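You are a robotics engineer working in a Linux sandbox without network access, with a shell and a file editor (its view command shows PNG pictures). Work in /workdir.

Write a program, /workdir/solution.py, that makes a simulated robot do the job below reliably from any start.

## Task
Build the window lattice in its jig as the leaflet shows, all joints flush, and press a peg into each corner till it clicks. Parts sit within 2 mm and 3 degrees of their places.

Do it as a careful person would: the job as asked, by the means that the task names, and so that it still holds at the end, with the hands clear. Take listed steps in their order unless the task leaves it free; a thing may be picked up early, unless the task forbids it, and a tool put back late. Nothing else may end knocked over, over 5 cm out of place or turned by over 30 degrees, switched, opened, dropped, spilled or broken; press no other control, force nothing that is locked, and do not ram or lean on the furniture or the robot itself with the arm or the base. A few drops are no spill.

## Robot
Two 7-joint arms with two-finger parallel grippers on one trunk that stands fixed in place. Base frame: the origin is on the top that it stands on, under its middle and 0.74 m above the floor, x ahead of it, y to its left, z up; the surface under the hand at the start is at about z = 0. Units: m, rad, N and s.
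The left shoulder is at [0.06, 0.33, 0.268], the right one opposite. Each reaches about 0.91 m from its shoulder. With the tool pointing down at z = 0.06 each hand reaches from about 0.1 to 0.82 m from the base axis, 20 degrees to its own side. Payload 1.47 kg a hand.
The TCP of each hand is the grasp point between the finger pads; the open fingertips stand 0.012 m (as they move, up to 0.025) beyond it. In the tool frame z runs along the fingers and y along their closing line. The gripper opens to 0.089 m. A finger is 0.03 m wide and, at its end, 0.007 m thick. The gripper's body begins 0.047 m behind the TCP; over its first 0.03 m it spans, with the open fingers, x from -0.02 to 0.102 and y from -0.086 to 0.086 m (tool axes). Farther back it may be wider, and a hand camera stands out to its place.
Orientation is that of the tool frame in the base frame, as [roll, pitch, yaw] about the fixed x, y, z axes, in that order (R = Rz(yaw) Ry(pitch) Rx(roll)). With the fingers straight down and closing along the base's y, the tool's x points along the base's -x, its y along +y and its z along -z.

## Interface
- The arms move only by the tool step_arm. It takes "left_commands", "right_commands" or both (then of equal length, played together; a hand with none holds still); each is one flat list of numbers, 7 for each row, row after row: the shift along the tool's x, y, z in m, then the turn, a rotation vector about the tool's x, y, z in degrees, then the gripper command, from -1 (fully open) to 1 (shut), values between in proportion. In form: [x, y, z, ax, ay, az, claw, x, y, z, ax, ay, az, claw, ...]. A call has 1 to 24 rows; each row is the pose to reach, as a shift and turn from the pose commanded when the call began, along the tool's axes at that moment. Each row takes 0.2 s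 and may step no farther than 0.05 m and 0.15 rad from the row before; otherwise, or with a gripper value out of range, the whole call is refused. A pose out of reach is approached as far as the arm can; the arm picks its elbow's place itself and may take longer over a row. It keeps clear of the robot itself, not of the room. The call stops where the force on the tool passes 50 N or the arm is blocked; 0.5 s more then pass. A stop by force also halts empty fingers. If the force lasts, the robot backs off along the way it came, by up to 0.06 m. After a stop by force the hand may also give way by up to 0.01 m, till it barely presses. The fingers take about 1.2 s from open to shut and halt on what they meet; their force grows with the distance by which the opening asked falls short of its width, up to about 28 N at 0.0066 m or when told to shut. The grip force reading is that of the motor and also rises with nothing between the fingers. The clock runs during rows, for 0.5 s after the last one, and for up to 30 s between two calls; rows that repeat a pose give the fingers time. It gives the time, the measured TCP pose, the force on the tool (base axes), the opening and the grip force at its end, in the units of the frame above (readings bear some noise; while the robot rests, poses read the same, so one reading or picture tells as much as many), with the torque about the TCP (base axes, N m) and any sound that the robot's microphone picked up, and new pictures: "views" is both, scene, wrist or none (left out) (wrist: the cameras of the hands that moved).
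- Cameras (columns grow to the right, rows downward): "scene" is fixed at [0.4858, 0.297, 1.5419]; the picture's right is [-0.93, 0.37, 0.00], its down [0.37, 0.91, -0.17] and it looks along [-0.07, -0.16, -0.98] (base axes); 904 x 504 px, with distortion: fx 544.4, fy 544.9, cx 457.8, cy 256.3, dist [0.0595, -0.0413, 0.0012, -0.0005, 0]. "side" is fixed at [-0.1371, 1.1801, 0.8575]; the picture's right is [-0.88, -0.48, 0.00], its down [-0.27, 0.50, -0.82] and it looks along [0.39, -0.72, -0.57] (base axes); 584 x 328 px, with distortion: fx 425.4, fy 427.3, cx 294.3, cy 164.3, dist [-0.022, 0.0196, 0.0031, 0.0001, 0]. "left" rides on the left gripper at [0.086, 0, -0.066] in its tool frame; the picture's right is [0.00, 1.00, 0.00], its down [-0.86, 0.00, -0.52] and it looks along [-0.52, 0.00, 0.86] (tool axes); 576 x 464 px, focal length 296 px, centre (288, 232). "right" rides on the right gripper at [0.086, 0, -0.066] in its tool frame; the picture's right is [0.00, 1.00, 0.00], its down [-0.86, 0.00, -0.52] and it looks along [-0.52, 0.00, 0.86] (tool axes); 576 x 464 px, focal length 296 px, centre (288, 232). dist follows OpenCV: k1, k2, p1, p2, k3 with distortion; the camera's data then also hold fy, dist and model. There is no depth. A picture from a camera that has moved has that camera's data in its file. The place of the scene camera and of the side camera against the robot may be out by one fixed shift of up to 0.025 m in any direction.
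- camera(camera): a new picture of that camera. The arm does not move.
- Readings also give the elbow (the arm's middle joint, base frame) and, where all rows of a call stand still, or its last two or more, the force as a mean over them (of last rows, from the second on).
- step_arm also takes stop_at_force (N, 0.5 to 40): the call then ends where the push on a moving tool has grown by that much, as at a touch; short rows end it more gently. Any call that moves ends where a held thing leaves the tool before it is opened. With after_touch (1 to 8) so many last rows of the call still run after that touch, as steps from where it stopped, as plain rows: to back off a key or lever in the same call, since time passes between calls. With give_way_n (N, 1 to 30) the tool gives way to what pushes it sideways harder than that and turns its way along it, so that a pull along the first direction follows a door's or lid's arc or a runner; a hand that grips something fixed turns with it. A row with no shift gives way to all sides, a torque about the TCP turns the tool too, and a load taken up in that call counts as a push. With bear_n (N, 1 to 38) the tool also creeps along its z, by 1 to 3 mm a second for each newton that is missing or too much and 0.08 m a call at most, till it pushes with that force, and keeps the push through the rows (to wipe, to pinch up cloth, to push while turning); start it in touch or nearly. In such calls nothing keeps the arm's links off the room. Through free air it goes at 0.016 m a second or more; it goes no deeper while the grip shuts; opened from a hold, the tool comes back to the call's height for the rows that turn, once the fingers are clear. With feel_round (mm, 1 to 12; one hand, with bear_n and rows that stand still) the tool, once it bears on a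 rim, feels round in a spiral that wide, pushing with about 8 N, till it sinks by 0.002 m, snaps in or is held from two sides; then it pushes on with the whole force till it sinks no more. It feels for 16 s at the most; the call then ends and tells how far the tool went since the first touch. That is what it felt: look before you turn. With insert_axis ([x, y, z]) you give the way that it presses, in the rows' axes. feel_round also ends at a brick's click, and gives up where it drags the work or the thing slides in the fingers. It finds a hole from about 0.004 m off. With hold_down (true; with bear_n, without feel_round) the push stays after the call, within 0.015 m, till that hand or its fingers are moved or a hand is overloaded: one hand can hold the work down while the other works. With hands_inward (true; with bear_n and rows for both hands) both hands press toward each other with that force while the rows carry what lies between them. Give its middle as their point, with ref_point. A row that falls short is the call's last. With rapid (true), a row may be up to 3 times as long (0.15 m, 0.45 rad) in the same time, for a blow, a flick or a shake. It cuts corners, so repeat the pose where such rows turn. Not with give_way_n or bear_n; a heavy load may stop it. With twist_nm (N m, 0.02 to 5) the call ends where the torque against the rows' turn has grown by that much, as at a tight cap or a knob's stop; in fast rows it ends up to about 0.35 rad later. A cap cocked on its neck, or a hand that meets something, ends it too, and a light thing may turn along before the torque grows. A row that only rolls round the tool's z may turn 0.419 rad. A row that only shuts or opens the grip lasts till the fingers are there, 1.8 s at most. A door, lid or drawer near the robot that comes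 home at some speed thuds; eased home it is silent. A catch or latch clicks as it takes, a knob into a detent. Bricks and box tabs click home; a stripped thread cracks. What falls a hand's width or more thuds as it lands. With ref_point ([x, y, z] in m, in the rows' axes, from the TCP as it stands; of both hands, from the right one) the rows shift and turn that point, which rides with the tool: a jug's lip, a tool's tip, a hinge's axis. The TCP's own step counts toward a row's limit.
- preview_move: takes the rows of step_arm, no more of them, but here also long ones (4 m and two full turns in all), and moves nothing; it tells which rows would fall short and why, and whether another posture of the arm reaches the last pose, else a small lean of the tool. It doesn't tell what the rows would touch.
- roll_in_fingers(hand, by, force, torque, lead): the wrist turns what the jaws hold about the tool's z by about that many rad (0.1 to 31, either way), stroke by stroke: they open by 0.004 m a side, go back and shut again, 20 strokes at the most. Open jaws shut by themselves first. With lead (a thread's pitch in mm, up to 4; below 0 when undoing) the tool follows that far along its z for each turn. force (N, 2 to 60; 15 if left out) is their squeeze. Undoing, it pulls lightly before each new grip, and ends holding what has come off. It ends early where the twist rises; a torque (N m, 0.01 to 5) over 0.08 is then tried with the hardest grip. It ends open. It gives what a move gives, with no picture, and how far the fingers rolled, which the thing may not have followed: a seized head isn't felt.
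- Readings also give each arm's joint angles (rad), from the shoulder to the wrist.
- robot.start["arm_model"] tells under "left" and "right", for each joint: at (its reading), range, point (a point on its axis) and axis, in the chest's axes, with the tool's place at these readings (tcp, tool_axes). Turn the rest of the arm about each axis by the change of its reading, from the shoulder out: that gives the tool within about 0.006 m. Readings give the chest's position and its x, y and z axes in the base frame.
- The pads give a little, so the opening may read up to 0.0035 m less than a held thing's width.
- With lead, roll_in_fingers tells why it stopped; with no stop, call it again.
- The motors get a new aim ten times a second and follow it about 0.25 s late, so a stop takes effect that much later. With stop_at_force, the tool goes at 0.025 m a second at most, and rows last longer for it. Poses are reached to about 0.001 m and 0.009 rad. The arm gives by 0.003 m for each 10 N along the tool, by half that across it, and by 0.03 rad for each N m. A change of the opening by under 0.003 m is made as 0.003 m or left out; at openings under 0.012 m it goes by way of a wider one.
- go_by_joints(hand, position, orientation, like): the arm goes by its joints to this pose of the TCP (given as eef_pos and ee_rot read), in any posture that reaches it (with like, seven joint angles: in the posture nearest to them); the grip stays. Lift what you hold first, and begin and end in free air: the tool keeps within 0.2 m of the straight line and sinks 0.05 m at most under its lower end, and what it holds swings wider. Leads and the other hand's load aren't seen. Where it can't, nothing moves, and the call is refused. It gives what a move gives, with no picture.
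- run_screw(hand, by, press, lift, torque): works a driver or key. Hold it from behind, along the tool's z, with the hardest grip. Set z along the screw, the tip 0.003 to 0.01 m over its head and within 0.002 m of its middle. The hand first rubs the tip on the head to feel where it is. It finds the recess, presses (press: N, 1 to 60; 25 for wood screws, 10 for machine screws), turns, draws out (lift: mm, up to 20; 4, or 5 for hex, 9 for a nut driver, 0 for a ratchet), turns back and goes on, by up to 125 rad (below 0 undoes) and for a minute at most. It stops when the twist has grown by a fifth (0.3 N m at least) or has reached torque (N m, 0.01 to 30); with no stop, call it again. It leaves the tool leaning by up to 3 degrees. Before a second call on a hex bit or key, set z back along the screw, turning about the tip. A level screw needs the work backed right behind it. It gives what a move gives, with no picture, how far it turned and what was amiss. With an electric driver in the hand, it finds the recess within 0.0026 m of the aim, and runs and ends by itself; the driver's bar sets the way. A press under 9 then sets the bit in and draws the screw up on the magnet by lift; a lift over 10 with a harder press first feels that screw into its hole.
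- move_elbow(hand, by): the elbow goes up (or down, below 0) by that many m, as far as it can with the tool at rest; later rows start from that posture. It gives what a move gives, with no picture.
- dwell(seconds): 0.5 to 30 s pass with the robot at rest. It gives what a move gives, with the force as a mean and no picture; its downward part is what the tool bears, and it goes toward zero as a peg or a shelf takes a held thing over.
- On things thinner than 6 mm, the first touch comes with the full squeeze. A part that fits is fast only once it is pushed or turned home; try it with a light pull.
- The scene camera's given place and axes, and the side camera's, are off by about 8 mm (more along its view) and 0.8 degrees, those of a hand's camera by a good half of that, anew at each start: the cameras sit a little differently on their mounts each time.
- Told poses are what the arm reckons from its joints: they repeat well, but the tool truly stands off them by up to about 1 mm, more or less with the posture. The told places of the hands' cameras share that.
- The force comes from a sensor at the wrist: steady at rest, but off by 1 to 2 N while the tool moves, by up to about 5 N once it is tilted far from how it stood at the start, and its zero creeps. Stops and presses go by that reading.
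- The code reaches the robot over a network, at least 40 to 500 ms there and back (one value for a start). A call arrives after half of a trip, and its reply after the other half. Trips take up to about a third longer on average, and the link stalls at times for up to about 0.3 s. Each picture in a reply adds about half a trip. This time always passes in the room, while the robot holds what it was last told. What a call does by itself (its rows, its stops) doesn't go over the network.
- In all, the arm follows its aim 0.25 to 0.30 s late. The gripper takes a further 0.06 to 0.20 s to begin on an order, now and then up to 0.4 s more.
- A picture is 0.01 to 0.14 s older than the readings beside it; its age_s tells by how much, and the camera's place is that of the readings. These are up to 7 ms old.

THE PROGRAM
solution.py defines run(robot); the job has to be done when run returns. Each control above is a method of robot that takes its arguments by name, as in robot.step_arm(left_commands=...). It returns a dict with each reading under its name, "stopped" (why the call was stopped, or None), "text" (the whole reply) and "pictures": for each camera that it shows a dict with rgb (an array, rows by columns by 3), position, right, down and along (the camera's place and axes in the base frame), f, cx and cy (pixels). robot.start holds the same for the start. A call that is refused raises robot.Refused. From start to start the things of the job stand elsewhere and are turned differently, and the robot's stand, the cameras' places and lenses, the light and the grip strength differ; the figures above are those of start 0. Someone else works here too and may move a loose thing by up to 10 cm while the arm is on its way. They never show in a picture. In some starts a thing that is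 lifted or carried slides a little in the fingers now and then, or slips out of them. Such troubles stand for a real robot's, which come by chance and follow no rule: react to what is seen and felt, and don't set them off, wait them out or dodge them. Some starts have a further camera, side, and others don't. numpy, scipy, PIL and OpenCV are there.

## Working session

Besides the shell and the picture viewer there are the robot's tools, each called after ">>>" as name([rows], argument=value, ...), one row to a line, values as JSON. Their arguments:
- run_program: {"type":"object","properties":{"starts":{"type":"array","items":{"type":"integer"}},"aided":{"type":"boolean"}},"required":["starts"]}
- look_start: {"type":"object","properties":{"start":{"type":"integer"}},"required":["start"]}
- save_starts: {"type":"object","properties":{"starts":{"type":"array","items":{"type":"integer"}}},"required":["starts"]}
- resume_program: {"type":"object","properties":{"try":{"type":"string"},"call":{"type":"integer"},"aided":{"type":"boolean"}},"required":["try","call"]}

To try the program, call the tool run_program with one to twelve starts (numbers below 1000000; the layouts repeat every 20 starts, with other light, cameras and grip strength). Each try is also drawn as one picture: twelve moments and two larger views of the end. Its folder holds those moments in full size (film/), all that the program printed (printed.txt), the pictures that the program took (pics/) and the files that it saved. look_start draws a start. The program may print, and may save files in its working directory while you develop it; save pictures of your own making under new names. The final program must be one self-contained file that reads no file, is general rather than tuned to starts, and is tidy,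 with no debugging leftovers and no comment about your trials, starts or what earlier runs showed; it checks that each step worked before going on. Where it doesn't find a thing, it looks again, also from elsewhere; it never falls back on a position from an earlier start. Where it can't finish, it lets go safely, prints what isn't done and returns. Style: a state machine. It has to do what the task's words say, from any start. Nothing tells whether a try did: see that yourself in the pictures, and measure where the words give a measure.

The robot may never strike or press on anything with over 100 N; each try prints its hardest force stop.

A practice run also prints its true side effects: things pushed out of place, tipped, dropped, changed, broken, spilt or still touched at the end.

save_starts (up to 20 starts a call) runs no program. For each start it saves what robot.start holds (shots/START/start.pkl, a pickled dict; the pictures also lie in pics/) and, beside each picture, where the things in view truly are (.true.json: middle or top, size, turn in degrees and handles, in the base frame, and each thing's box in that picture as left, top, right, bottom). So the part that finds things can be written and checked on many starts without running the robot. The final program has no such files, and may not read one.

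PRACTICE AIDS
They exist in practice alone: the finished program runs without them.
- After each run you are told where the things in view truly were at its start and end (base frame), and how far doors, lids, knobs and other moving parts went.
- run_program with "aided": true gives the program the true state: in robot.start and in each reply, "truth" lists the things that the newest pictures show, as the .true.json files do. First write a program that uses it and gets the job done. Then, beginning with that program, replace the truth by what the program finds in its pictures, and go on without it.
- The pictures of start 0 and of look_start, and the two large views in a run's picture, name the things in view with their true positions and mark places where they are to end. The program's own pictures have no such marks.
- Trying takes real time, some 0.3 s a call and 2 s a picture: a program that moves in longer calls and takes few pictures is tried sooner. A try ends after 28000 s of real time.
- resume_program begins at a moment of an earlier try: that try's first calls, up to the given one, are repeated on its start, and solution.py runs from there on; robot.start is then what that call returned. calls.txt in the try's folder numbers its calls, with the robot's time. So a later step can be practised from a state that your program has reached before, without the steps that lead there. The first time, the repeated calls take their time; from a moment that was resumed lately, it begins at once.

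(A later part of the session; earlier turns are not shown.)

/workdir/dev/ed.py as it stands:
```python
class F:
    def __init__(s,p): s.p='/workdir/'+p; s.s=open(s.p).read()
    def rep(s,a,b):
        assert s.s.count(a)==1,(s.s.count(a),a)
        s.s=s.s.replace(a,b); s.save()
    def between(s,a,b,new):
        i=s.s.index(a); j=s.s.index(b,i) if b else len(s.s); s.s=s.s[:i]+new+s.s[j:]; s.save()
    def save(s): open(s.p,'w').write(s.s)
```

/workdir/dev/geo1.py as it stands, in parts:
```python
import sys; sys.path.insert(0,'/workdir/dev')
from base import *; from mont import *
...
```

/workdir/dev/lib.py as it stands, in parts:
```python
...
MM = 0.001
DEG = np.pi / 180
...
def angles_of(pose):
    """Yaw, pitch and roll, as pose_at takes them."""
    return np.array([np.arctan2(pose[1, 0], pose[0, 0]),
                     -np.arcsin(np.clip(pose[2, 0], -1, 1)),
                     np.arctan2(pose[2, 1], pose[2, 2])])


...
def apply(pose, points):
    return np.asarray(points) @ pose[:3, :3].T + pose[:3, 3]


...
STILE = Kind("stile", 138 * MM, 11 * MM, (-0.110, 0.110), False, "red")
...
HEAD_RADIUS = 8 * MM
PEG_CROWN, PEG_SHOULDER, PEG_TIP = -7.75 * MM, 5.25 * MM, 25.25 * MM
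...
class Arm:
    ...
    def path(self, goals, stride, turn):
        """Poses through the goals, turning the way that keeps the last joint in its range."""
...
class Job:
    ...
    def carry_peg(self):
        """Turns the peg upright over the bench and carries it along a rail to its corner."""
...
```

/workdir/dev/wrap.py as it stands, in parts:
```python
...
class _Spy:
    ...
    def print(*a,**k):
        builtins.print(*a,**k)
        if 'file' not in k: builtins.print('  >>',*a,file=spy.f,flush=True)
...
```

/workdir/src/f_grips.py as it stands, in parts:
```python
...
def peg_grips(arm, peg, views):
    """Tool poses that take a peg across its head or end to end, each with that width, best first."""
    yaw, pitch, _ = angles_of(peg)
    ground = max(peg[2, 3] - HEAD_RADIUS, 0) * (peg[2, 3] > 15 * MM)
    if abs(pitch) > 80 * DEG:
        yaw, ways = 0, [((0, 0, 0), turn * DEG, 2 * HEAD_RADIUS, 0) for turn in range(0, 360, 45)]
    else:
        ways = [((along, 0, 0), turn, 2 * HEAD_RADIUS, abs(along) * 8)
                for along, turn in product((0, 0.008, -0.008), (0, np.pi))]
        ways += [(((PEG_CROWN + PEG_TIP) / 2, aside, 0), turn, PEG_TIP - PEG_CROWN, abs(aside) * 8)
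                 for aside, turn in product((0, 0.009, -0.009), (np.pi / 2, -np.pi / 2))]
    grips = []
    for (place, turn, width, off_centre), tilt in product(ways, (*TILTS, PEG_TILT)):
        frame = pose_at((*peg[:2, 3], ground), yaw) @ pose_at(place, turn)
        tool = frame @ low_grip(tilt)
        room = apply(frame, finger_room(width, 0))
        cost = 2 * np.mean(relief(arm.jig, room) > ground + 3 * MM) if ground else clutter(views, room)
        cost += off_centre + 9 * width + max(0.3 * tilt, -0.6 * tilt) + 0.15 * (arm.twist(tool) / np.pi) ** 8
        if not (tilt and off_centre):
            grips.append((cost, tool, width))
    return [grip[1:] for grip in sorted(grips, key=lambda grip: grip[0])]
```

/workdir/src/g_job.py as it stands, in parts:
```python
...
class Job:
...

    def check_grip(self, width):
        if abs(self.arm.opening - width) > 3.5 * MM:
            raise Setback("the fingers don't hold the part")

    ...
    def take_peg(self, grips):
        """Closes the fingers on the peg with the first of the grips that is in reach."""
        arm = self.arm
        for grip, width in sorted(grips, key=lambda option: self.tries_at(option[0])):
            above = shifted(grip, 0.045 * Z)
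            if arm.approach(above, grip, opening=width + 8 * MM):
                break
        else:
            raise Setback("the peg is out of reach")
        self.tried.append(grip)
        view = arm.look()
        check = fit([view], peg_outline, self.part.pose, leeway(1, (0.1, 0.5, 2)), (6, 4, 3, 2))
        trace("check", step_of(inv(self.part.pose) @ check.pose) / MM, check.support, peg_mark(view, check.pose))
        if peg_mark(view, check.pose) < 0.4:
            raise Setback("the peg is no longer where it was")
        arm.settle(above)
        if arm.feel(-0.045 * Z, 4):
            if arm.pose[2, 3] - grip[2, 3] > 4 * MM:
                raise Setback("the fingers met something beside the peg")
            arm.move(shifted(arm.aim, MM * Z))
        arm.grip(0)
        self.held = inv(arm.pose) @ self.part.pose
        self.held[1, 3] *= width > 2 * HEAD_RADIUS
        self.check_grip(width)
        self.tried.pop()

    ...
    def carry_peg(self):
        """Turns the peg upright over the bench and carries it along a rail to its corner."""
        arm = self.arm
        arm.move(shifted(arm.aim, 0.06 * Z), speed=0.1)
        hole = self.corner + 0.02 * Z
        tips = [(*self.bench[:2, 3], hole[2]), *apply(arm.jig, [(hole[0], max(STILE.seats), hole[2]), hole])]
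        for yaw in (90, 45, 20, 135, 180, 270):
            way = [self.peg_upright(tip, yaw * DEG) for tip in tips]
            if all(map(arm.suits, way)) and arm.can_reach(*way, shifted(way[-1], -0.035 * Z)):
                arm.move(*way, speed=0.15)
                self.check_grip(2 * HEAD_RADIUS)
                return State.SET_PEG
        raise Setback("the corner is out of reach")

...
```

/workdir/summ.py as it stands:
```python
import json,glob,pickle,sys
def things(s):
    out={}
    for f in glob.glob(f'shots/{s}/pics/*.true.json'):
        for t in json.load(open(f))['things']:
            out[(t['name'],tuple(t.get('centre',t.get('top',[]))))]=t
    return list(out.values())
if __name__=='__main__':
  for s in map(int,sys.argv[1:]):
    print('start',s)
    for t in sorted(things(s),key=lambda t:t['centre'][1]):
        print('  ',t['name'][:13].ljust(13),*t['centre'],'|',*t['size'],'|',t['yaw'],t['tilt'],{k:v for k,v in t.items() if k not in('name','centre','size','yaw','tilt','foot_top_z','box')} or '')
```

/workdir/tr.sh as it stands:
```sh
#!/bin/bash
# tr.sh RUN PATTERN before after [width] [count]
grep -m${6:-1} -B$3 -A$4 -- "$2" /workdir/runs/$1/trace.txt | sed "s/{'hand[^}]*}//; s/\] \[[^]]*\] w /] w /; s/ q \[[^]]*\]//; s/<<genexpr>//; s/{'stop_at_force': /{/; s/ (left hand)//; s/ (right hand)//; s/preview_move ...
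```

>>> run_program(starts=[82,83,86,87,88,90], aided=true)

```text
start 82: the program ran to its end; ended at 1581 s after 988 calls; force stops 0; side effects: none; picture: runs/022_start82/film.png
truly, at the start (base frame, m): lattice stile middle [0.283, 0.153, 0.011], turned -179.0 degrees; lower lattice bar middle [0.324, 0.27, 0.011], turned 0.0 degrees; lower lattice bar middle [0.392, 0.315, 0.011], turned -2.0 degrees; lower lattice bar middle [0.335, 0.36, 0.011], turned 2.0 degrees; lattice stile middle [0.328, 0.212, 0.011], turned 3.0 degrees; lattice rail middle [0.304, -0.209, 0.011], turned -8.0 degrees; cross lattice bar middle [0.375, -0.322, 0.011], turned -2.0 degrees; cross lattice bar middle [0.385, -0.374, 0.011], turned -1.0 degrees; cross lattice bar middle [0.385, -0.415, 0.011], turned -1.0 degrees; cross lattice bar middle [0.291, -0.478, 0.011], turned -6.0 degrees; lattice rail middle [0.506, -0.279, 0.011], turned -177.0 degrees; corner peg middle [0.162, 0.333, 0.008], turned 126.0 degrees; corner peg middle [0.509, 0.41, 0.008], turned 112.0 degrees; corner peg middle [0.604, 0.384, 0.008], turned 104.0 degrees; corner peg middle [0.27, 0.493, 0.008], turned 61.0 degrees; peg stand middle [0.373, 0.402, 0.011], turned -90.0 degrees
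truly, at the end (base frame, m): lattice stile middle [0.373, -0.14, 0.023], turned 180.0 degrees; lower lattice bar middle [0.373, -0.084, 0.023], turned 0.0 degrees; lower lattice bar middle [0.373, -0.03, 0.023], turned 0.0 degrees; lower lattice bar middle [0.373, 0.024, 0.023], turned 180.0 degrees; lattice stile middle [0.373, 0.08, 0.023], turned 0.0 degrees; lattice rail middle [0.485, -0.03, 0.023], turned 90.0 degrees; cross lattice bar middle [0.439, -0.03, 0.023], turned 90.0 degrees; cross lattice bar middle [0.307, -0.03, 0.023], turned 90.0 degrees; cross lattice bar middle [0.395, -0.03, 0.023], turned 90.0 degrees; cross lattice bar middle [0.351, -0.03, 0.023], turned 90.0 degrees; lattice rail middle [0.261, -0.03, 0.023], turned -90.0 degrees; corner peg middle [0.162, 0.333, 0.008], turned 126.0 degrees; corner peg middle [0.485, -0.14, 0.031], turned -160.0 degrees; corner peg middle [0.262, -0.017, 0.042], turned -176.0 degrees; corner peg middle [0.261, -0.14, 0.031], turned -100.0 degrees; slat blank middle [0.286, -0.542, 0.066], turned -90.0 degrees
CARRY_BAR: the left hand didn't get there (stopped in row 9 (left hand): the held thing left the tool; the commanded pose is now the measured one)
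CARRY_PEG: TEST DROP [111.98 123.94  79.25]
CARRY_PEG: TEST DROP [-112.01   83.89   79.25]
LAY_OUT_PEG: the peg is out of reach
LAY_OUT_PEG: the peg is out of reach
LAY_OUT_PEG: the peg is out of reach
LAY_OUT_PEG: the peg is out of reach
LAY_OUT_PEG: the peg is out of reach
LAY_OUT_PEG: the peg is out of reach
LAY_OUT_PEG: the peg is out of reach
LAY_OUT_PEG: the peg is out of reach
LAY_OUT_PEG: the left hand fell short
Not done: the peg at (+112, +110) mm, the peg at (-112, +110) mm

start 83: the program ran to its end; ended at 2217 s after 1333 calls; force stops 0; side effects: none; picture: runs/022_start83/film.png
truly, at the start (base frame, m): lattice stile middle [0.383, 0.155, 0.011], turned -5.0 degrees; lower lattice bar middle [0.398, 0.246, 0.011], turned 1.0 degrees; lower lattice bar middle [0.41, 0.292, 0.011], turned 178.0 degrees; lower lattice bar middle [0.415, 0.343, 0.011], turned -6.0 degrees; lattice stile middle [0.325, 0.208, 0.011], turned 0.0 degrees; lattice rail middle [0.357, -0.218, 0.011], turned 1.0 degrees; cross lattice bar middle [0.294, -0.328, 0.011], turned -1.0 degrees; cross lattice bar middle [0.365, -0.37, 0.011], turned 3.0 degrees; cross lattice bar middle [0.371, -0.409, 0.011], turned 1.0 degrees; cross lattice bar middle [0.393, -0.464, 0.011], turned 7.0 degrees; lattice rail middle [0.353, -0.271, 0.011], turned 0.0 degrees; corner peg middle [0.216, 0.365, 0.008], turned 128.0 degrees; corner peg middle [0.111, 0.186, 0.008], turned -66.0 degrees; corner peg middle [0.446, 0.505, 0.008], turned -69.0 degrees; corner peg middle [0.197, 0.416, 0.008], turned -26.0 degrees; leaflet middle [0.641, 0.007, 0.133], turned -91.0 degrees
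truly, at the end (base frame, m): 
PICK_BAR: the stile is no longer where it was
CARRY_PEG: TEST DROP [112.   125.27  79.26]
CHECK_PEG: the peg doesn't lie the right way round yet
CARRY_PEG: TEST DROP [-111.99  -68.74   79.26]
CHECK_PEG: the peg doesn't lie the right way round yet
LAY_OUT_PEG: the fingers met something beside the peg
FIND_PEG: no peg was found
FIND_PEG: no peg was found
FIND_PEG: no peg was found
FIND_PEG: no peg was found
LAY_OUT_PEG: the fingers met something beside the peg
FIND_PEG: no peg was found
FIND_PEG: no peg was found
Not done: the peg at (+112, +110) mm, the peg at (-112, +110) mm

start 86: the program ran to its end; ended at 1848 s after 1151 calls; force stops 0; side effects: none; picture: runs/022_start86/film.png
truly, at the start (base frame, m): lattice stile middle [0.366, 0.265, 0.011], turned -178.0 degrees; lower lattice bar middle [0.367, 0.357, 0.011], turned -1.0 degrees; lower lattice bar middle [0.396, 0.395, 0.011], turned -3.0 degrees; lower lattice bar middle [0.334, 0.45, 0.011], turned 0.0 degrees; lattice stile middle [0.376, 0.312, 0.011], turned 0.0 degrees; lattice rail middle [0.329, -0.113, 0.011], turned 4.0 degrees; cross lattice bar middle [0.331, -0.217, 0.011], turned 174.0 degrees; cross lattice bar middle [0.361, -0.266, 0.011], turned -3.0 degrees; cross lattice bar middle [0.314, -0.319, 0.011], turned 2.0 degrees; cross lattice bar middle [0.447, -0.36, 0.011], turned 177.0 degrees; lattice rail middle [0.369, -0.17, 0.011], turned 0.0 degrees; corner peg middle [0.362, 0.578, 0.008], turned 157.0 degrees; corner peg middle [0.483, 0.5, 0.008], turned -71.0 degrees; corner peg middle [0.588, 0.505, 0.008], turned -88.0 degrees; corner peg middle [0.163, 0.505, 0.008], turned -59.0 degrees; leaflet middle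 [0.639, 0.07, 0.133], turned -90.0 degrees
truly, at the end (base frame, m): lattice stile middle [0.373, -0.04, 0.023], turned 180.0 degrees; lower lattice bar middle [0.373, 0.016, 0.023], turned 0.0 degrees; lower lattice bar middle [0.373, 0.07, 0.023], turned 0.0 degrees; lower lattice bar middle [0.373, 0.124, 0.023], turned 0.0 degrees; lattice stile middle [0.373, 0.18, 0.023], turned 0.0 degrees; lattice rail middle [0.485, 0.07, 0.023], turned 90.0 degrees; cross lattice bar middle [0.439, 0.07, 0.023], turned -90.0 degrees; cross lattice bar middle [0.307, 0.07, 0.023], turned 90.0 degrees; cross lattice bar middle [0.395, 0.07, 0.023], turned 90.0 degrees; cross lattice bar middle [0.351, 0.07, 0.023], turned -90.0 degrees; lattice rail middle [0.261, 0.07, 0.023], turned 90.0 degrees; corner peg middle [0.076, -0.008, 0.007], turned -91.0 degrees; corner peg middle [0.518, 0.234, 0.007], turned 58.0 degrees; corner peg middle [0.485, -0.04, 0.031], turned -79.0 degrees; corner peg middle [0.261, -0.04, 0.031], turned -94.0 degrees; clamping wedge middle [0.286, -0.498, 0.046], turned -90.0 degrees
PICK_BAR: the stile is no longer where it was
FREE_BAR: the fingers had no room at the stile
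CARRY_PEG: TEST DROP [112.04 133.99  79.25]
LAY_OUT_PEG: the fingers met something beside the peg
CARRY_PEG: TEST DROP [-111.98  -77.     79.25]
LAY_OUT_PEG: the fingers met something beside the peg
LAY_OUT_PEG: the fingers met something beside the peg
LAY_OUT_PEG: the fingers met something beside the peg
LAY_OUT_PEG: the fingers met something beside the peg
FIND_PEG: no peg was found
FIND_PEG: no peg was found
LAY_OUT_PEG: the fingers met something beside the peg
FIND_PEG: no peg was found
Not done: the peg at (+112, +110) mm, the peg at (-112, +110) mm

start 87: the program ran to its end; ended at 1713 s after 1006 calls; force stops 0; side effects: none; picture: runs/022_start87/film.png
truly, at the start (base frame, m): lattice stile middle [0.385, 0.151, 0.011], turned -1.0 degrees; lower lattice bar middle [0.377, 0.259, 0.011], turned 0.0 degrees; lower lattice bar middle [0.54, 0.51, 0.011], turned 174.0 degrees; lower lattice bar middle [0.332, 0.349, 0.011], turned -1.0 degrees; lattice stile middle [0.387, 0.215, 0.011], turned -4.0 degrees; lattice rail middle [0.369, -0.207, 0.011], turned 0.0 degrees; cross lattice bar middle [0.406, -0.309, 0.011], turned 0.0 degrees; cross lattice bar middle [0.469, -0.352, 0.011], turned -2.0 degrees; cross lattice bar middle [0.384, -0.406, 0.011], turned -7.0 degrees; cross lattice bar middle [0.455, -0.472, 0.011], turned 5.0 degrees; lattice rail middle [0.37, -0.247, 0.011], turned -1.0 degrees; corner peg middle [0.568, 0.254, 0.008], turned 80.0 degrees; corner peg middle [0.35, 0.303, 0.008], turned -119.0 degrees; corner peg middle [0.585, 0.307, 0.008], turned 29.0 degrees; corner peg middle [0.173, 0.292, 0.008], turned 38.0 degrees; leaflet middle [0.639, -0.03, 0.133], turned -90.0 degrees
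truly, at the end (base frame, m): lattice stile middle [0.373, -0.14, 0.023], turned 0.0 degrees; lower lattice bar middle [0.373, -0.084, 0.023], turned 0.0 degrees; lower lattice bar middle [0.373, 0.024, 0.023], turned 180.0 degrees; lower lattice bar middle [0.373, -0.03, 0.023], turned 0.0 degrees; lattice stile middle [0.373, 0.08, 0.023], turned 0.0 degrees; lattice rail middle [0.485, -0.03, 0.023], turned 90.0 degrees; cross lattice bar middle [0.439, -0.03, 0.023], turned 90.0 degrees; cross lattice bar middle [0.307, -0.03, 0.023], turned 90.0 degrees; cross lattice bar middle [0.395, -0.03, 0.023], turned 90.0 degrees; cross lattice bar middle [0.351, -0.03, 0.023], turned 90.0 degrees; lattice rail middle [0.261, -0.03, 0.023], turned 90.0 degrees; corner peg middle [0.255, -0.134, 0.043], turned -78.0 degrees; corner peg middle [0.535, 0.159, 0.007], turned 146.0 degrees; corner peg middle [0.485, -0.14, 0.031], turned -141.0 degrees; corner peg middle [0.293, -0.099, 0.028], turned -78.0 degrees; slat blank middle [0.286, -0.542, 0.066], turned -90.0 degrees
CARRY_PEG: TEST DROP [101.65 152.2   79.25]
CHECK_PEG: the peg doesn't lie the right way round yet
CARRY_PEG: TEST DROP [-112.    -73.32   79.25]
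CHECK_PEG: the peg doesn't lie the right way round yet
SET_PEG: the peg doesn't find its hole
LAY_OUT_PEG: the fingers met something beside the peg
SET_PEG: the peg doesn't find its hole
LAY_OUT_PEG: the peg is no longer where it was
LAY_OUT_PEG: the fingers met something beside the peg
Not done: the peg at (-112, -110) mm, the peg at (+112, +110) mm, the peg at (-112, +110) mm

start 88: the program ran to its end; ended at 3001 s after 1595 calls; force stops 0; side effects: none; picture: runs/022_start88/film.png
truly, at the start (base frame, m): lattice stile middle [0.345, 0.249, 0.011], turned 3.0 degrees; lower lattice bar middle [0.447, 0.373, 0.011], turned 2.0 degrees; lower lattice bar middle [0.461, 0.578, 0.011], turned 165.0 degrees; lower lattice bar middle [0.209, 0.424, 0.011], turned 174.0 degrees; lattice stile middle [0.291, 0.311, 0.011], turned 177.0 degrees; lattice rail middle [0.355, -0.115, 0.011], turned 4.0 degrees; cross lattice bar middle [0.373, -0.229, 0.011], turned 0.0 degrees; cross lattice bar middle [0.369, -0.263, 0.011], turned 0.0 degrees; cross lattice bar middle [0.461, -0.304, 0.011], turned -180.0 degrees; cross lattice bar middle [0.459, -0.375, 0.011], turned -7.0 degrees; lattice rail middle [0.357, -0.182, 0.011], turned -2.0 degrees; corner peg middle [0.461, 0.43, 0.008], turned -151.0 degrees; corner peg middle [0.596, 0.432, 0.008], turned -46.0 degrees; corner peg middle [0.246, 0.56, 0.008], turned 55.0 degrees; corner peg middle [0.505, 0.307, 0.008], turned 32.0 degrees; leaflet middle [0.641, 0.106, 0.133], turned -88.0 degrees
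truly, at the end (base frame, m): lattice stile middle [0.373, -0.04, 0.023], turned 0.0 degrees; lower lattice bar middle [0.373, 0.016, 0.023], turned 0.0 degrees; lower lattice bar middle [0.373, 0.124, 0.023], turned 180.0 degrees; lower lattice bar middle [0.373, 0.07, 0.023], turned 180.0 degrees; lattice stile middle [0.373, 0.18, 0.023], turned 180.0 degrees; lattice rail middle [0.485, 0.07, 0.023], turned 90.0 degrees; cross lattice bar middle [0.439, 0.07, 0.023], turned 90.0 degrees; cross lattice bar middle [0.307, 0.07, 0.023], turned 90.0 degrees; cross lattice bar middle [0.395, 0.07, 0.023], turned -90.0 degrees; cross lattice bar middle [0.351, 0.07, 0.023], turned 90.0 degrees; lattice rail middle [0.261, 0.07, 0.023], turned 90.0 degrees; corner peg middle [0.263, 0.002, 0.042], turned 3.0 degrees; corner peg middle [0.261, -0.04, 0.031], turned -79.0 degrees; corner peg middle [0.479, 0.116, 0.042], turned 167.0 degrees; corner peg middle [0.485, -0.04, 0.031], turned 135.0 degrees; clamping wedge middle [0.286, -0.498, 0.046], turned -90.0 degrees
PRESS_BAR: the left hand fell short
PRESS_BAR: the right hand fell short
CARRY_PEG: TEST DROP [112.   119.02  79.26]
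CARRY_PEG: TEST DROP [-112.    -38.25   79.26]
PICK_PEG: the fingers don't hold the part
CARRY_PEG: TEST DROP [112.04 114.9   79.25]
FIND_PEG: no peg was found
FIND_PEG: no peg was found
FIND_PEG: no peg was found
FIND_PEG: no peg was found
FIND_PEG: no peg was found
FIND_PEG: no peg was found
FIND_PEG: no peg was found
Not done: the peg at (+112, +110) mm, the peg at (-112, +110) mm

start 90: the program ran to its end; ended at 2522 s after 1422 calls; force stops 0; side effects: none; picture: runs/022_start90/film.png
truly, at the start (base frame, m): lattice stile middle [0.389, 0.064, 0.011], turned -3.0 degrees; lower lattice bar middle [0.406, 0.166, 0.011], turned -2.0 degrees; lower lattice bar middle [0.371, 0.205, 0.011], turned -2.0 degrees; lower lattice bar middle [0.397, 0.249, 0.011], turned -1.0 degrees; lattice stile middle [0.368, 0.116, 0.011], turned 3.0 degrees; lattice rail middle [0.387, -0.322, 0.011], turned -5.0 degrees; cross lattice bar middle [0.377, -0.419, 0.011], turned 0.0 degrees; cross lattice bar middle [0.283, -0.484, 0.011], turned 2.0 degrees; cross lattice bar middle [0.251, -0.595, 0.011], turned -2.0 degrees; cross lattice bar middle [0.382, -0.535, 0.011], turned -8.0 degrees; lattice rail middle [0.395, -0.379, 0.011], turned 2.0 degrees; corner peg middle [0.412, 0.396, 0.008], turned 152.0 degrees; corner peg middle [0.165, 0.305, 0.008], turned 84.0 degrees; corner peg middle [0.418, 0.347, 0.008], turned 150.0 degrees; corner peg middle [0.265, 0.39, 0.008], turned 115.0 degrees; peg stand middle [0.373, 0.302, 0.011], turned -90.0 degrees
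truly, at the end (base frame, m): lattice stile middle [0.373, -0.24, 0.023], turned 0.0 degrees; lower lattice bar middle [0.373, -0.184, 0.023], turned 0.0 degrees; lower lattice bar middle [0.373, -0.13, 0.023], turned 0.0 degrees; lower lattice bar middle [0.373, -0.076, 0.023], turned 0.0 degrees; lattice stile middle [0.373, -0.02, 0.023], turned 0.0 degrees; lattice rail middle [0.485, -0.13, 0.023], turned 90.0 degrees; cross lattice bar middle [0.439, -0.13, 0.023], turned 90.0 degrees; cross lattice bar middle [0.307, -0.13, 0.023], turned 90.0 degrees; cross lattice bar middle [0.351, -0.13, 0.023], turned 90.0 degrees; cross lattice bar middle [0.395, -0.13, 0.023], turned 90.0 degrees; lattice rail middle [0.261, -0.13, 0.023], turned 90.0 degrees; corner peg middle [0.546, -0.113, 0.015], turned 11.0 degrees; corner peg middle [0.261, -0.24, 0.031], turned 89.0 degrees; corner peg middle [0.485, -0.24, 0.031], turned -172.0 degrees; corner peg middle [0.291, -0.21, 0.019], turned 134.0 degrees; slat blank middle [0.286, -0.642, 0.066], turned -90.0 degrees
PICK_BAR: the lower bar is no longer where it was
CARRY_BAR: the right hand fell short
CARRY_PEG: TEST DROP [111.99 127.76  79.25]
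CARRY_PEG: the corner is out of reach
CARRY_PEG: TEST DROP [-112.04  -29.91   79.25]
FIND_PEG: no peg was found
FIND_PEG: no peg was found
FIND_PEG: no peg was found
FIND_PEG: no peg was found
LAY_OUT_PEG: the peg is no longer where it was
FIND_PEG: no peg was found
FIND_PEG: no peg was found
LAY_OUT_PEG: the peg is no longer where it was
Not done: the peg at (+112, +110) mm, the peg at (-112, +110) mm
```

```bash
cd /workdir; ./tr.sh 022_start82 "peg is out of reach" 16 1 250; echo; ./tr.sh 022_start82 "LAY_OUT_PEG: the left hand fell" 14 1 280; cat runs/017_start2/printed.txt | cut -c1-100; ls dev/x_*
```

```text
  .. STATE LAY_OUT_PEG @644
645 myplay<move<rise<approach l 1017.5 [188.9, 348.0, 180.2] [45.0, 14.8, -0.1] F [0.2, -0.5, 0.0] w 0.0887 0.0  
646 swing<approach<take_peg<lay_out_peg l 1024.0 [219.8, 319.6, 179.6] [-53.9, 29.9, 0.1] F [0.1, -0.6, 0.2] w 0.0887 0.1  
647 myplay<grip<approach<take_peg l 1025.8 [219.8, 319.6, 179.5] [-53.9, 29.9, 0.1] F [0.2, -0.7, 0.2] w 0.0239 0.0  
648 can_reach<approach<take_peg<lay_out_peg  left hand would fall short: row 3, 4 (row 3: the arm would meet the robot's body; short by 0.005 m and 0.0 rad; another posture of the arm reaches the last pose)
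649 swing<approach<take_peg<lay_out_peg l 1030.4 [219.8, 322.8, 179.5] [126.2, -21.9, 0.1] F [0.2, -0.7, 0.1] w 0.0239 0.1  
650 can_reach<approach<take_peg<lay_out_peg  left hand would fall short: row 3, 4 (row 3: the arm would meet the robot's body; short by 0.005 m and 0.0 rad; no clear posture reaches the last pose from here)
651 swing<approach<take_peg<lay_out_peg l 1035.3 [219.0, 309.8, 179.5] [-54.1, 56.9, -0.1] F [0.1, -0.8, 0.3] w 0.0239 0.0  
652 can_reach<approach<take_peg<lay_out_peg  left hand would fall short: row 4 (row 4: the arm would meet the robot's body; short by 0.013 m and 0.0 rad; another posture of the arm reaches the last pose)
653 swing<approach<take_peg<lay_out_peg l 1042.6 [219.9, 337.5, 179.2] [36.2, 29.8, -0.1] F [0.1, -0.5, 0.1] w 0.0239 0.0  
654 myplay<grip<approach<take_peg l 1043.9 [219.9, 337.5, 179.2] [36.2, 29.8, -0.1] F [0.2, -0.5, 0.1] w 0.0409 0.1  
655 can_reach<approach<take_peg<lay_out_peg  left hand would fall short: row 3, 4 (row 3: the arm would meet the robot's body; short by 0.013 m and 0.0 rad; no clear posture reaches the last pose from here)
656 swing<approach<take_peg<lay_out_peg l 1048.4 [219.7, 335.5, 179.4] [-143.8, -22.0, 0.0] F [0.3, -0.7, 0.1] w 0.0409 0.1  
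657 can_reach<approach<take_peg<lay_out_peg  left hand would fall short: row 3, 4 (row 3: the arm would meet the robot's body; short by 0.014 m and 0.0 rad; no clear posture reaches the last pose from here)
658 swing<approach<take_peg<lay_out_peg l 1053.2 [219.5, 344.5, 179.6] [36.0, 57.0, -0.1] F [0.2, -0.6, 0.1] w 0.0409 0.0  
659 can_reach<approach<take_peg<lay_out_peg  left hand would fall short: row 3, 4 (row 3: the arm would meet the robot's body; short by 0.007 m and 0.0 rad; another posture of the arm reaches the last pose)
  >> LAY_OUT_PEG: the peg is out of reach
  .. STATE RECOVER @659

949 swing<approach<take_peg<lay_out_peg l 1549.4 [220.2, 319.3, 179.4] [-53.6, 29.9, 0.2] F [-0.2, -1.0, 0.0] w 0.0887 0.0  
950 myplay<grip<approach<take_peg l 1551.2 [220.3, 319.3, 179.3] [-53.6, 29.9, 0.2] F [-0.3, -0.8, -0.2] w 0.0236 0.1  
951 can_reach<approach<take_peg<lay_out_peg  left hand would fall short: row 3, 4 (row 3: the arm would meet the robot's body; short by 0.005 m and 0.0 rad; another posture of the arm reaches the last pose)
952 swing<approach<take_peg<lay_out_peg l 1555.8 [220.2, 322.3, 179.6] [126.4, -22.1, -0.1] F [-0.5, -1.2, -0.1] w 0.0236 0.1  
953 can_reach<approach<take_peg<lay_out_peg  left hand would fall short: row 3, 4 (row 3: the arm would meet the robot's body; short by 0.005 m and 0.0 rad; no clear posture reaches the last pose from here; it does with the tool turned by [-0.14, 0.192, 0.105] rad about the base 
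954 swing<approach<take_peg<lay_out_peg l 1560.7 [219.4, 310.5, 179.5] [-54.3, 57.0, -0.5] F [-0.4, -1.0, -0.2] w 0.0236 0.0  
956 myplay<move<approach<take_peg l 1562.5 [176.3, 313.6, 71.2] [-54.1, 57.0, -0.3] F [-0.4, -0.9, -0.1] w 0.0236 0.0  
957 look<take_peg<lay_out_peg camera left view 152
  .. check [ 0.54 -0.04 -0.32  0.    0.06 -0.75] 0.86 0.91
958 myplay<settle<take_peg<lay_out_peg l 1564.2 [177.0, 313.7, 72.3] [-54.0, 57.0, -0.4] F [-0.2, -1.1, 0.0] w 0.0236 0.0  
959 myplay<settle<take_peg<lay_out_peg l 1565.9 [177.0, 313.7, 72.3] [-54.0, 57.0, -0.4] F [-0.3, -0.9, 0.0] w 0.0236 0.0  
960 myplay<settle<take_peg<lay_out_peg l 1567.5 [177.0, 313.7, 72.3] [-54.0, 57.0, -0.4] F [-0.4, -1.1, -0.1] w 0.0236 0.0  
961 myplay<feel<take_peg<lay_out_peg l 1568.6 [176.7, 313.5, 71.3] [-54.1, 57.0, -0.4] F [-0.3, -1.2, 0.0] w 0.0236 0.0 {4} left hand out of reach, approached as far as the arm can: row 2 (row 2: the arm would meet the robot's body; short by 0.005 m and 0.0 rad)
  >> LAY_OUT_PEG: the left hand fell short
  .. STATE RECOVER @961
0.024   30   116  118  112  105  108  121  143 ["rm would meet the robot's body; short by 0.01 m and
0.024   45    89   95   99  100  103  104  135 ["m would meet the robot's body; short by 0.008 m and
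0.024   57    86   91   96   99  100  103  128 ['aches the last pose from here; it does with the too
0.024   66    85   90   95   98   99  101  120 ['eaches the last pose from here; it does with the to
0.024   74    84   90   95   96   99  100  112 ['ches the last pose from here; it does with the tool
0.041   30   116  118  112  108  110  124  160 ["m would meet the robot's body; short by 0.008 m and
0.041   45    86   96  103  105  108  112  140 ["m would meet the robot's body; short by 0.008 m and
0.041   57    84   92  100  103  105  109  130 ['ches the last pose from here; it does with the tool
0.041   66    82   91   99  103  104  108  121 ["m would meet the robot's body; short by 0.008 m and
0.041   74    81   90   98  103  104  108  114 ['aches the last pose from here; it does with the too
dev/x_base.py
dev/x_base2.py
dev/x_drop.py
dev/x_one.py
dev/x_pdrop.py
dev/x_post.py
```

```bash
cd /workdir && ./tr.sh 022_start88 "PRESS_BAR: the" 7 0 270 2; echo; ./tr.sh 022_start90 "CARRY_BAR: the right hand fell" 4 0 270;  ./tr.sh 022_start90 "corner is out of" 9 0 270
```

```text
214 myplay<settle<seat_bar l 407.7 [366.5, 124.3, 62.3] [-179.9, 30.1, -0.2] F [-0.4, -0.8, -0.1] w 0.012 24.4  
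215 myplay<feel<seat_bar l 409.7 [365.9, 123.7, 53.0] [-179.9, 30.3, -0.2] F [-0.2, -0.8, 0.1] w 0.012 24.2 {8} stopped in row 5: force
  .. proud [ 1.48  0.25 -3.13  1.61  3.75 -1.8 ]
216 myplay<grip<let_go<seat_bar l 411.1 [366.3, 123.7, 53.0] [179.9, 30.2, -0.2] F [-0.4, -1.0, -0.1] w 0.0191 0.1  
  .. STATE PRESS_BAR @216
217 myplay<move<rise<press_bar l 412.6 [351.5, 123.7, 78.3] [179.9, 30.2, -0.2] F [-0.1, -0.9, 0.2] w 0.0191 0.0  
218 myplay<move<press_bar l 415.0 [433.9, 123.4, 83.6] [179.7, 7.4, -1.5] F [-0.7, -0.7, 0.2] w 0.0 17.4  left hand out of reach, approached as far as the arm can: row 6 (row 6: joint 3, 5 at its end (1 is at the shoulder); short by 0.022 m and 0.122 rad)
  >> PRESS_BAR: the left hand fell short
--
420 myplay<move<seat_bar r 832.2 [394.8, 34.7, 72.4] [-89.8, 29.6, 0.1] F [0.1, -1.4, -0.7] w 0.012 24.1  
421 myplay<feel<seat_bar r 835.2 [395.4, 35.0, 45.9] [-89.8, 29.7, 0.1] F [-0.5, -1.9, 5.8] w 0.012 24.0 {8} 
  .. proud [ 0.18  0.45  0.13 -0.88 -1.48 -0.61]
422 myplay<grip<let_go<seat_bar r 837.2 [395.4, 34.9, 45.8] [-89.8, 29.6, 0.1] F [0.1, -1.3, -0.1] w 0.0191 0.0  
  .. STATE PRESS_BAR @422
423 myplay<move<rise<press_bar r 838.7 [394.9, 19.6, 75.6] [-89.8, 29.6, 0.1] F [0.0, -1.1, -0.4] w 0.0191 0.1  
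424 myplay<move<press_bar r 841.2 [394.7, 141.1, 81.1] [-90.1, 2.1, -0.1] F [0.1, -1.0, -0.2] w 0.0 17.5  right hand out of reach, approached as far as the arm can: row 6 (row 6: the arm is stretched; short by 0.01 m and 0.035 rad)
  >> PRESS_BAR: the right hand fell short

403 myplay<grip<pick_bar r 754.1 [348.4, -528.1, 34.7] [174.1, 29.7, 4.1] F [0.3, 0.7, -0.4] w 0.012 27.5  
  .. STATE CARRY_BAR @403
404 myplay<move<carry_bar r 757.9 [337.8, -405.2, 85.1] [172.2, 29.8, 0.4] F [0.1, 0.8, -0.7] w 0.012 27.9  
405 myplay<move<carry_bar r 760.5 [355.1, -423.7, 84.2] [-140.9, 29.9, -0.1] F [-0.2, 0.8, -0.5] w 0.012 27.6  right hand out of reach, approached as far as the arm can: row 8 (row 8: joint 7 at its end (1 is at the shoulder); short by 0.003 m and 0.087 rad)
  >> CARRY_BAR: the right hand fell short
640 look<take_peg<pick_peg camera left view 103
  .. check [-0.12  0.43 -0.41  0.    0.03  3.73] 0.91 0.94
641 myplay<feel<take_peg<pick_peg l 1169.2 [434.8, 115.0, 26.9] [89.8, 56.9, -0.1] F [-0.6, -0.4, 0.1] w 0.0239 0.1 {4} 
642 myplay<grip<take_peg<pick_peg l 1170.5 [434.7, 115.0, 26.9] [89.8, 56.9, -0.1] F [-0.6, -0.6, 0.3] w 0.016 27.5  
  .. STATE CARRY_PEG @642
643 myplay<move<carry_peg l 1171.9 [434.1, 115.7, 86.5] [89.9, 56.9, -0.0] F [-0.4, -0.9, -0.2] w 0.016 28.1  
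644 can_reach<carry_peg  left hand would fall short: row 7, 8, 9, 10 (row 7: the arm would meet the other arm; short by 0.028 m and 0.0 rad; no clear posture reaches the last pose from here; it does with the tool turned by [-0.367, 0.367, 0.0] rad about the base axes)
645 can_reach<carry_peg  left hand would fall short: row 9, 10, 11 (row 9: the arm would meet the other arm; short by 0.067 m and 0.0 rad; no clear posture reaches the last pose from here; it does with the tool turned by [-0.175, 0.489, 0.0] rad about the base axes)
646 can_reach<carry_peg  left hand would fall short: row 6, 7, 8, 9 (row 6: joint 2, 7 at its end (1 is at the shoulder); short by 0.002 m and 0.559 rad; another posture of the arm reaches the last pose)
  >> CARRY_PEG: the corner is out of reach
```

```bash
cd /workdir && for d in runs/015_* runs/018_* runs/022_*; do n=$(grep -c "can_reach<carry_peg.*fall short" $d/trace.txt); echo "== $d $(grep -m1 '\.\. jig' $d/trace.txt | cut -c9-28) short:$n yaws: $(grep -B1 'STATE SET_PEG' $d/trace.txt | grep move | sed 's/.*\] \[\([-0-9.]*\), \([-0-9.]*\), [-0-9.]*\] F.*/\1/' | tr '\n' ' ')"; done; grep "carry_peg" runs/022_start90/trace.txt | sed 's/ F \[.*q \(\[[^]]*\]\)/ \1/' | cut -c1-170 | tail -12
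```

```text
== runs/015_start1  [323.11 -79.53   0. short:3 yaws: 44.8 134.7 89.9 90.2 
== runs/015_start10  [ 372.27 -131.15    short:5 yaws: 20.1 -89.9 90.2 89.9 
== runs/015_start15  [ 372.96 -130.19    short:2 yaws: 20.3 -90.3 90.1 90.0 
== runs/015_start2  [373.02 -30.42  -0. short:0 yaws: 45.2 90.1 90.1 
== runs/015_start3  [373.2  -29.25   0. short:0 yaws: 44.9 90.2 90.0 89.9 
== runs/015_start4  [322.95 -80.41   0. short:3 yaws: 45.3 135.1 89.8 90.4 
== runs/015_start7  [373.04 -30.2   -0. short:0 yaws: 45.1 90.0 90.0 89.9 
== runs/015_start8  [372.99  69.79  -0. short:0 yaws: 90.0 89.9 90.3 90.0 
== runs/018_start60  [372.96 -30.1    0. short:0 yaws: 45.0 90.0 90.1 89.9 
== runs/018_start62  [373.58 -29.42   0. short:0 yaws: 
== runs/018_start69  [322.2   20.15  -0. short:2 yaws: 90.3 20.2 89.9 90.1 
== runs/018_start71  [323.26 -80.48   0. short:3 yaws: 45.2 135.3 90.2 89.9 
== runs/018_start72  [373.65  69.43  -0. short:0 yaws: 90.1 90.1 90.0 89.8 
== runs/018_start73  [373.19 -30.41   0. short:0 yaws: 45.1 90.0 90.2 89.8 
== runs/018_start74  [372.52  69.4   -0. short:0 yaws: 
== runs/018_start76  [323.75 -80.33   0. short:3 yaws: 45.3 135.2 90.3 89.7 
== runs/018_start77  [323.76  20.24   0. short:2 yaws: 90.2 20.1 90.2 90.0 
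== runs/018_start78  [372.54 -29.6    0. short:0 yaws: 44.9 90.3 90.2 90.0 
== runs/018_start79  [372.45 -30.4   -0. short:0 yaws: 44.9 90.0 90.0 89.8 
== runs/022_start82  [373.17 -30.22   0. short:0 yaws: 45.2 90.3 
== runs/022_start83  [372.98 -30.34  -0. short:0 yaws: 44.9 90.1 
== runs/022_start86  [372.86  69.89   0. short:0 yaws: 90.1 90.2 
== runs/022_start87  [373.19 -30.62   0. short:0 yaws: 44.9 90.3 90.3 
== runs/022_start88  [373.35  69.55   0. short:0 yaws: 90.1 89.9 
== runs/022_start90  [ 373.51 -129.68    short:7 yaws: 19.8 -90.0 
697 myplay<move<carry_peg l 1251.1 [463.5, 148.8, 91.7] [-150.2, -3.1, 0.1] [0.4, 0.1, -0.0, 2.3, 0.1, 0.7, 0.9]  
698 myplay<move<carry_peg l 1255.9 [261.6, -28.0, 93.3] [-90.0, -33.1, -0.1] [0.8, -0.1, 0.3, 2.7, 1.5, 0.3, 1.3]  
699 myplay<move<carry_peg l 1257.7 [261.8, -140.3, 94.3] [-90.0, -33.2, -0.1] [0.9, 0.2, 0.4, 2.4, 1.3, 0.1, 1.5]  
700 myplay<move<carry_peg l 1259.0 [262.2, -140.1, 94.1] [-89.9, -33.2, -0.1] [0.9, 0.2, 0.4, 2.4, 1.3, 0.1, 1.5]  
701 myplay<move<carry_peg l 1260.4 [262.2, -140.0, 94.1] [-89.9, -33.2, -0.1] [0.9, 0.2, 0.4, 2.4, 1.3, 0.1, 1.5]  
751 myplay<move<carry_peg l 1359.3 [462.7, 145.6, 86.8] [90.3, 56.9, 0.4] [0.0, 0.3, 0.0, 2.4, 1.3, 1.0, -2.5]  
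752 can_reach<carry_peg preview_move  left hand would fall short: row 7, 8, 9, 10 (row 7: the arm would meet the other arm; short by 0.028 m and 0.0 rad; no clear posture
753 can_reach<carry_peg preview_move  left hand would fall short: row 9, 10, 11 (row 9: the arm would meet the other arm; short by 0.069 m and 0.0 rad; no clear posture r
754 can_reach<carry_peg preview_move  every row is in reach
755 myplay<move<carry_peg l 1365.3 [463.7, 148.7, 92.1] [-149.7, -3.1, 0.2] [0.4, 0.1, -0.0, 2.3, 0.1, 0.7, 0.9]  
756 myplay<move<carry_peg l 1370.0 [261.7, -27.2, 94.0] [-90.1, -33.2, 0.1] [0.8, -0.1, 0.3, 2.7, 1.5, 0.3, 1.3]  
757 myplay<move<carry_peg l 1372.2 [263.0, -220.3, 94.5] [-90.0, -33.2, 0.1] [1.0, 0.4, 0.2, 2.2, 0.9, 0.1, 1.9]  
```

```bash
cd /workdir && cat dev/x_base2.py; python3 - <<'EOF'
import sys; sys.path.insert(0,'/workdir')
from summ import things
import numpy as np
for s in range(40):
    out=[]
    for t in things(s):
        if t['name']=='corner peg':
            c=np.array(t['centre']); r=np.hypot(c[0]-0.06,c[1]-0.33)
            if r<0.15: out.append((c.tolist(),t['yaw'],round(r,3)))
    if out: print(s,out)
EOF
```

```text
def run(robot):
    j=Job(robot); a=j.left
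    j.right.travel(tool_at(j.right.shoulder+(0.08,-0.3,0.08),-210*DEG))
    for opening in (0.024,0.041):
      a.grip(opening)
      for tilt in (30,45,57,66,74):
        row=''; why=set()
        for yaw in (0,20,36,45,54,70,90):
            g=lambda r: pose_at((0.06+r,0.33,0),yaw*DEG)@low_grip(tilt*DEG)
            best=0
            if a.swing(at_height(g(0.15),0.18)):
                lo,hi=0.08,0.16
                for _ in range(6):
                    r=(lo+hi)/2
                    t=robot.preview_move(**a.rows(a.path([g(0.15),g(r)],0.1,0.6)))['text']
                    if 'fall short' in t: lo=r; why.add(t[-110:])
                    else: hi=r
                best=hi
            row+=f'{best*1000:5.0f}'
        print(opening,f'{tilt:4d}',row,list(why)[:1])
1 [([0.146, 0.254, 0.008], 30.0, np.float64(0.115)), ([0.141, 0.204, 0.008], 75.0, np.float64(0.15)), ([0.203, 0.356, 0.008], -100.0, np.float64(0.145))]
2 [([0.162, 0.333, 0.008], 126.0, np.float64(0.102))]
7 [([0.173, 0.292, 0.008], 38.0, np.float64(0.119))]
10 [([0.165, 0.305, 0.008], 84.0, np.float64(0.108))]
15 [([0.13, 0.223, 0.008], -14.0, np.float64(0.128))]
16 [([0.148, 0.213, 0.008], -171.0, np.float64(0.146)), ([0.08, 0.227, 0.008], 40.0, np.float64(0.105))]
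21 [([0.146, 0.254, 0.008], 30.0, np.float64(0.115)), ([0.141, 0.204, 0.008], 75.0, np.float64(0.15)), ([0.203, 0.356, 0.008], -100.0, np.float64(0.145))]
22 [([0.162, 0.333, 0.008], 126.0, np.float64(0.102))]
27 [([0.173, 0.292, 0.008], 38.0, np.float64(0.119))]
30 [([0.165, 0.305, 0.008], 84.0, np.float64(0.108))]
35 [([0.13, 0.223, 0.008], -14.0, np.float64(0.128))]
36 [([0.148, 0.213, 0.008], -171.0, np.float64(0.146)), ([0.08, 0.227, 0.008], 40.0, np.float64(0.105))]
```

```bash
cd /workdir && cat > /tmp/e4.py <<'EOF'
import sys; sys.path.insert(0,'/workdir/dev')
from ed import F
f=F('src/f_grips.py')
f.rep('''    """Tool poses that take a peg across its head or end to end, each with that width, best first."""
    yaw, pitch, _ = angles_of(peg)
''','''    """Tool poses that take a peg across its head, end to end or askew, each with that width, best first."""
    yaw, pitch, _ = angles_of(peg)
''')
f.rep('''        ways += [(((PEG_CROWN + PEG_TIP) / 2, aside, 0), turn, PEG_TIP - PEG_CROWN, abs(aside) * 8)
                 for aside, turn in product((0, 0.009, -0.009), (np.pi / 2, -np.pi / 2))]
''','''        ways += [(((PEG_CROWN + PEG_TIP) / 2, aside, 0), turn, PEG_TIP - PEG_CROWN, abs(aside) * 8)
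                 for aside, turn in product((0, 0.009, -0.009), (np.pi / 2, -np.pi / 2))]
        ways += [((0, 0, 0), turn * DEG, PEG_TIP - PEG_CROWN, 0.2) for turn in range(45, 360, 90)]
''')
f.rep("for (place, turn, width, off_centre), tilt in","for (place, turn, width, drawback), tilt in")
f.rep("cost += off_centre + 9","cost += drawback + 9")
f.rep("        if not (tilt and off_centre):\n","        if not (tilt and drawback and any(place)):\n")
f=F('src/g_job.py')
f.rep('''    def check_grip(self, width):
        if abs(self.arm.opening - width) > 3.5 * MM:
''','''    def check_grip(self, *widths):
        if not min(widths) - 3.5 * MM < self.arm.opening < max(widths) + 3.5 * MM:
''')
f.rep('''        self.held[1, 3] *= width > 2 * HEAD_RADIUS
        self.check_grip(width)
''','''        self.held[1, 3] *= width > 2 * HEAD_RADIUS
        self.check_grip(width, 2 * HEAD_RADIUS)
''')
f.rep('''        tips = [(*self.bench[:2, 3], hole[2]), *apply(arm.jig, [(hole[0], max(STILE.seats), hole[2]), hole])]
''','''        tips = apply(arm.jig, [(hole[0], self.bench[1, 3] - self.centre[1], hole[2]), hole])
''')
f.rep("Turns the peg upright over the bench and","Turns the peg upright beside the jig and")
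EOF
python3 /tmp/e4.py; ./tr.sh 022_start87 "doesn't find its hole" 62 0 200 | grep -v "settle\|myplay<move<set_peg"; cat dev/mont.py
```

```text
693 myplay<grip<approach<look_closely l 1180.7 [373.4, 269.6, 179.5] [90.2, 32.8, 0.0] F [0.0, -0.1, -0.2] w 0.0888 0.1  
695 myplay<move<approach<look_closely l 1182.5 [373.6, 270.5, 87.0] [90.0, 32.8, 0.0] F [0.2, 0.0, -0.1] w 0.0888 0.0  
696 look<look_closely<examine_peg<check_peg camera left view 112
697 myplay<move<look_closely<examine_peg l 1184.1 [373.5, 223.2, 103.3] [90.2, 15.0, -0.0] F [0.2, 0.2, 0.0] w 0.0888 0.1  
698 look<look_closely<examine_peg<check_peg camera left view 113
  .. peg [372.3  199.07   7.93] [-90.16   0.01  -0.  ] 0.96
  .. STATE PICK_PEG @698
699 myplay<move<rise<approach l 1186.8 [373.3, 231.5, 179.3] [90.2, 15.1, -0.0] F [0.1, -0.1, -0.2] w 0.0888 0.0  
700 swing<approach<take_peg<pick_peg l 1188.5 [372.6, 214.0, 179.7] [89.3, 57.1, -0.5] F [-0.1, 0.1, -0.2] w 0.0888 0.1  
701 myplay<grip<approach<take_peg l 1190.4 [372.5, 214.0, 179.4] [89.4, 57.1, -0.4] F [-0.1, 0.1, -0.2] w 0.0241 0.0  
703 myplay<move<approach<take_peg l 1192.1 [372.0, 213.9, 71.5] [89.3, 57.1, -0.3] F [0.1, 0.0, -0.1] w 0.0241 0.1  
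704 look<take_peg<pick_peg camera left view 114
  .. check [ 0.07 -0.59 -0.23 -0.    0.   -0.73] 0.93 0.94
706 myplay<feel<take_peg<pick_peg l 1197.6 [372.5, 213.7, 27.1] [89.6, 57.1, -0.3] F [-0.1, -0.1, 0.0] w 0.0241 0.2 {4} 
707 myplay<grip<take_peg<pick_peg l 1199.0 [372.4, 213.8, 27.1] [89.6, 57.0, -0.3] F [-0.2, -0.1, -0.2] w 0.016 28.2  
  .. STATE CARRY_PEG @707
708 myplay<move<carry_peg l 1200.3 [371.9, 214.5, 86.2] [90.3, 57.0, 0.4] F [0.0, -0.1, -0.3] w 0.016 27.8  
710 myplay<move<carry_peg l 1205.2 [261.5, 59.0, 94.1] [90.2, -32.8, -0.1] F [0.2, 0.1, -0.6] w 0.016 28.0  
711 myplay<move<carry_peg l 1207.5 [262.4, -160.6, 93.6] [90.3, -32.8, -0.1] F [-0.1, 0.0, -0.3] w 0.016 28.5  
  .. STATE SET_PEG @711
712 look<set_peg camera left view 115
  .. held [ 0.22 -0.36 -0.03  0.   -0.12 -1.77] 0.93 jig [-0.16  0.5   0.26] 0.87
717 myplay<feel<set_peg l 1215.5 [261.4, -159.4, 75.2] [90.1, -33.0, -0.3] F [-0.2, -0.2, 0.8] w 0.016 28.2 {4} stopped in row 3: force
  .. depth (0, 0) -1.31
722 myplay<feel<set_peg l 1223.1 [261.7, -157.9, 76.6] [89.7, -33.0, 0.0] F [0.3, 0.0, -0.3] w 0.016 27.9 {4} stopped in row 3: force
  .. depth (2, 0) -2.71
725 myplay<feel<set_peg l 1227.3 [261.7, -162.2, 75.4] [90.3, -33.0, 0.0] F [0.2, -0.1, 0.0] w 0.016 27.8 {4} stopped in row 3: force
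  .. depth (-2, 0) -1.51
727 myplay<feel<set_peg l 1229.8 [259.8, -160.7, 76.3] [90.3, -33.0, 0.0] F [0.2, 0.1, -0.6] w 0.016 27.8 {4} stopped in row 4: force
  .. depth (0, 2) -2.41
731 myplay<feel<set_peg l 1235.9 [263.3, -160.7, 75.9] [90.4, -33.0, -0.0] F [0.2, -0.2, 0.1] w 0.016 28.1 {4} stopped in row 3: force
  .. depth (0, -2) -2.01
736 myplay<feel<set_peg l 1243.5 [261.8, -156.2, 77.7] [89.9, -33.0, -0.1] F [0.1, 0.1, -0.5] w 0.016 27.9 {4} stopped in row 3: force
  .. depth (4, 0) -3.81
741 myplay<feel<set_peg l 1251.2 [261.7, -164.6, 74.3] [89.9, -32.9, -0.1] F [-0.1, -0.3, 0.6] w 0.016 27.3 {4} stopped in row 4: force
  .. depth (-4, 0) -0.41
  >> SET_PEG: the peg doesn't find its hole
import pickle,sys,cv2,numpy as np
def mont(ims,cols,out='/workdir/m.png',scale=1):
    ims=[cv2.resize(i,None,fx=scale,fy=scale,interpolation=cv2.INTER_CUBIC if scale>1 else cv2.INTER_AREA) for i in ims]
    ims=[np.dstack([i]*3) if i.ndim==2 else i for i in ims]
    H=max(i.shape[0] for i in ims);W=max(i.shape[1] for i in ims)
    ims=[np.pad(i,((0,H-i.shape[0]),(0,W-i.shape[1]),(0,0))) for i in ims]
    while len(ims)%cols: ims.append(ims[0]*0)
    cv2.imwrite(out,np.vstack([np.hstack(ims[i:i+cols]) for i in range(0,len(ims),cols)])[...,::-1])
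def lab(im,t):
    im=np.ascontiguousarray(im).copy(); cv2.putText(im,str(t),(4,16),0,.55,(0,0,0),3); cv2.putText(im,str(t),(4,16),0,.55,(255,255,0),1); return im
if __name__=='__main__':
    L=pickle.load(open(sys.argv[1],'rb')); idx=eval(sys.argv[2])
    mont([lab(L[i]['pic']['rgb'],f"{i} {L[i]['tag']}") for i in idx],int(sys.argv[3]),scale=float(sys.argv[4]) if len(sys.argv)>4 else 1)
```

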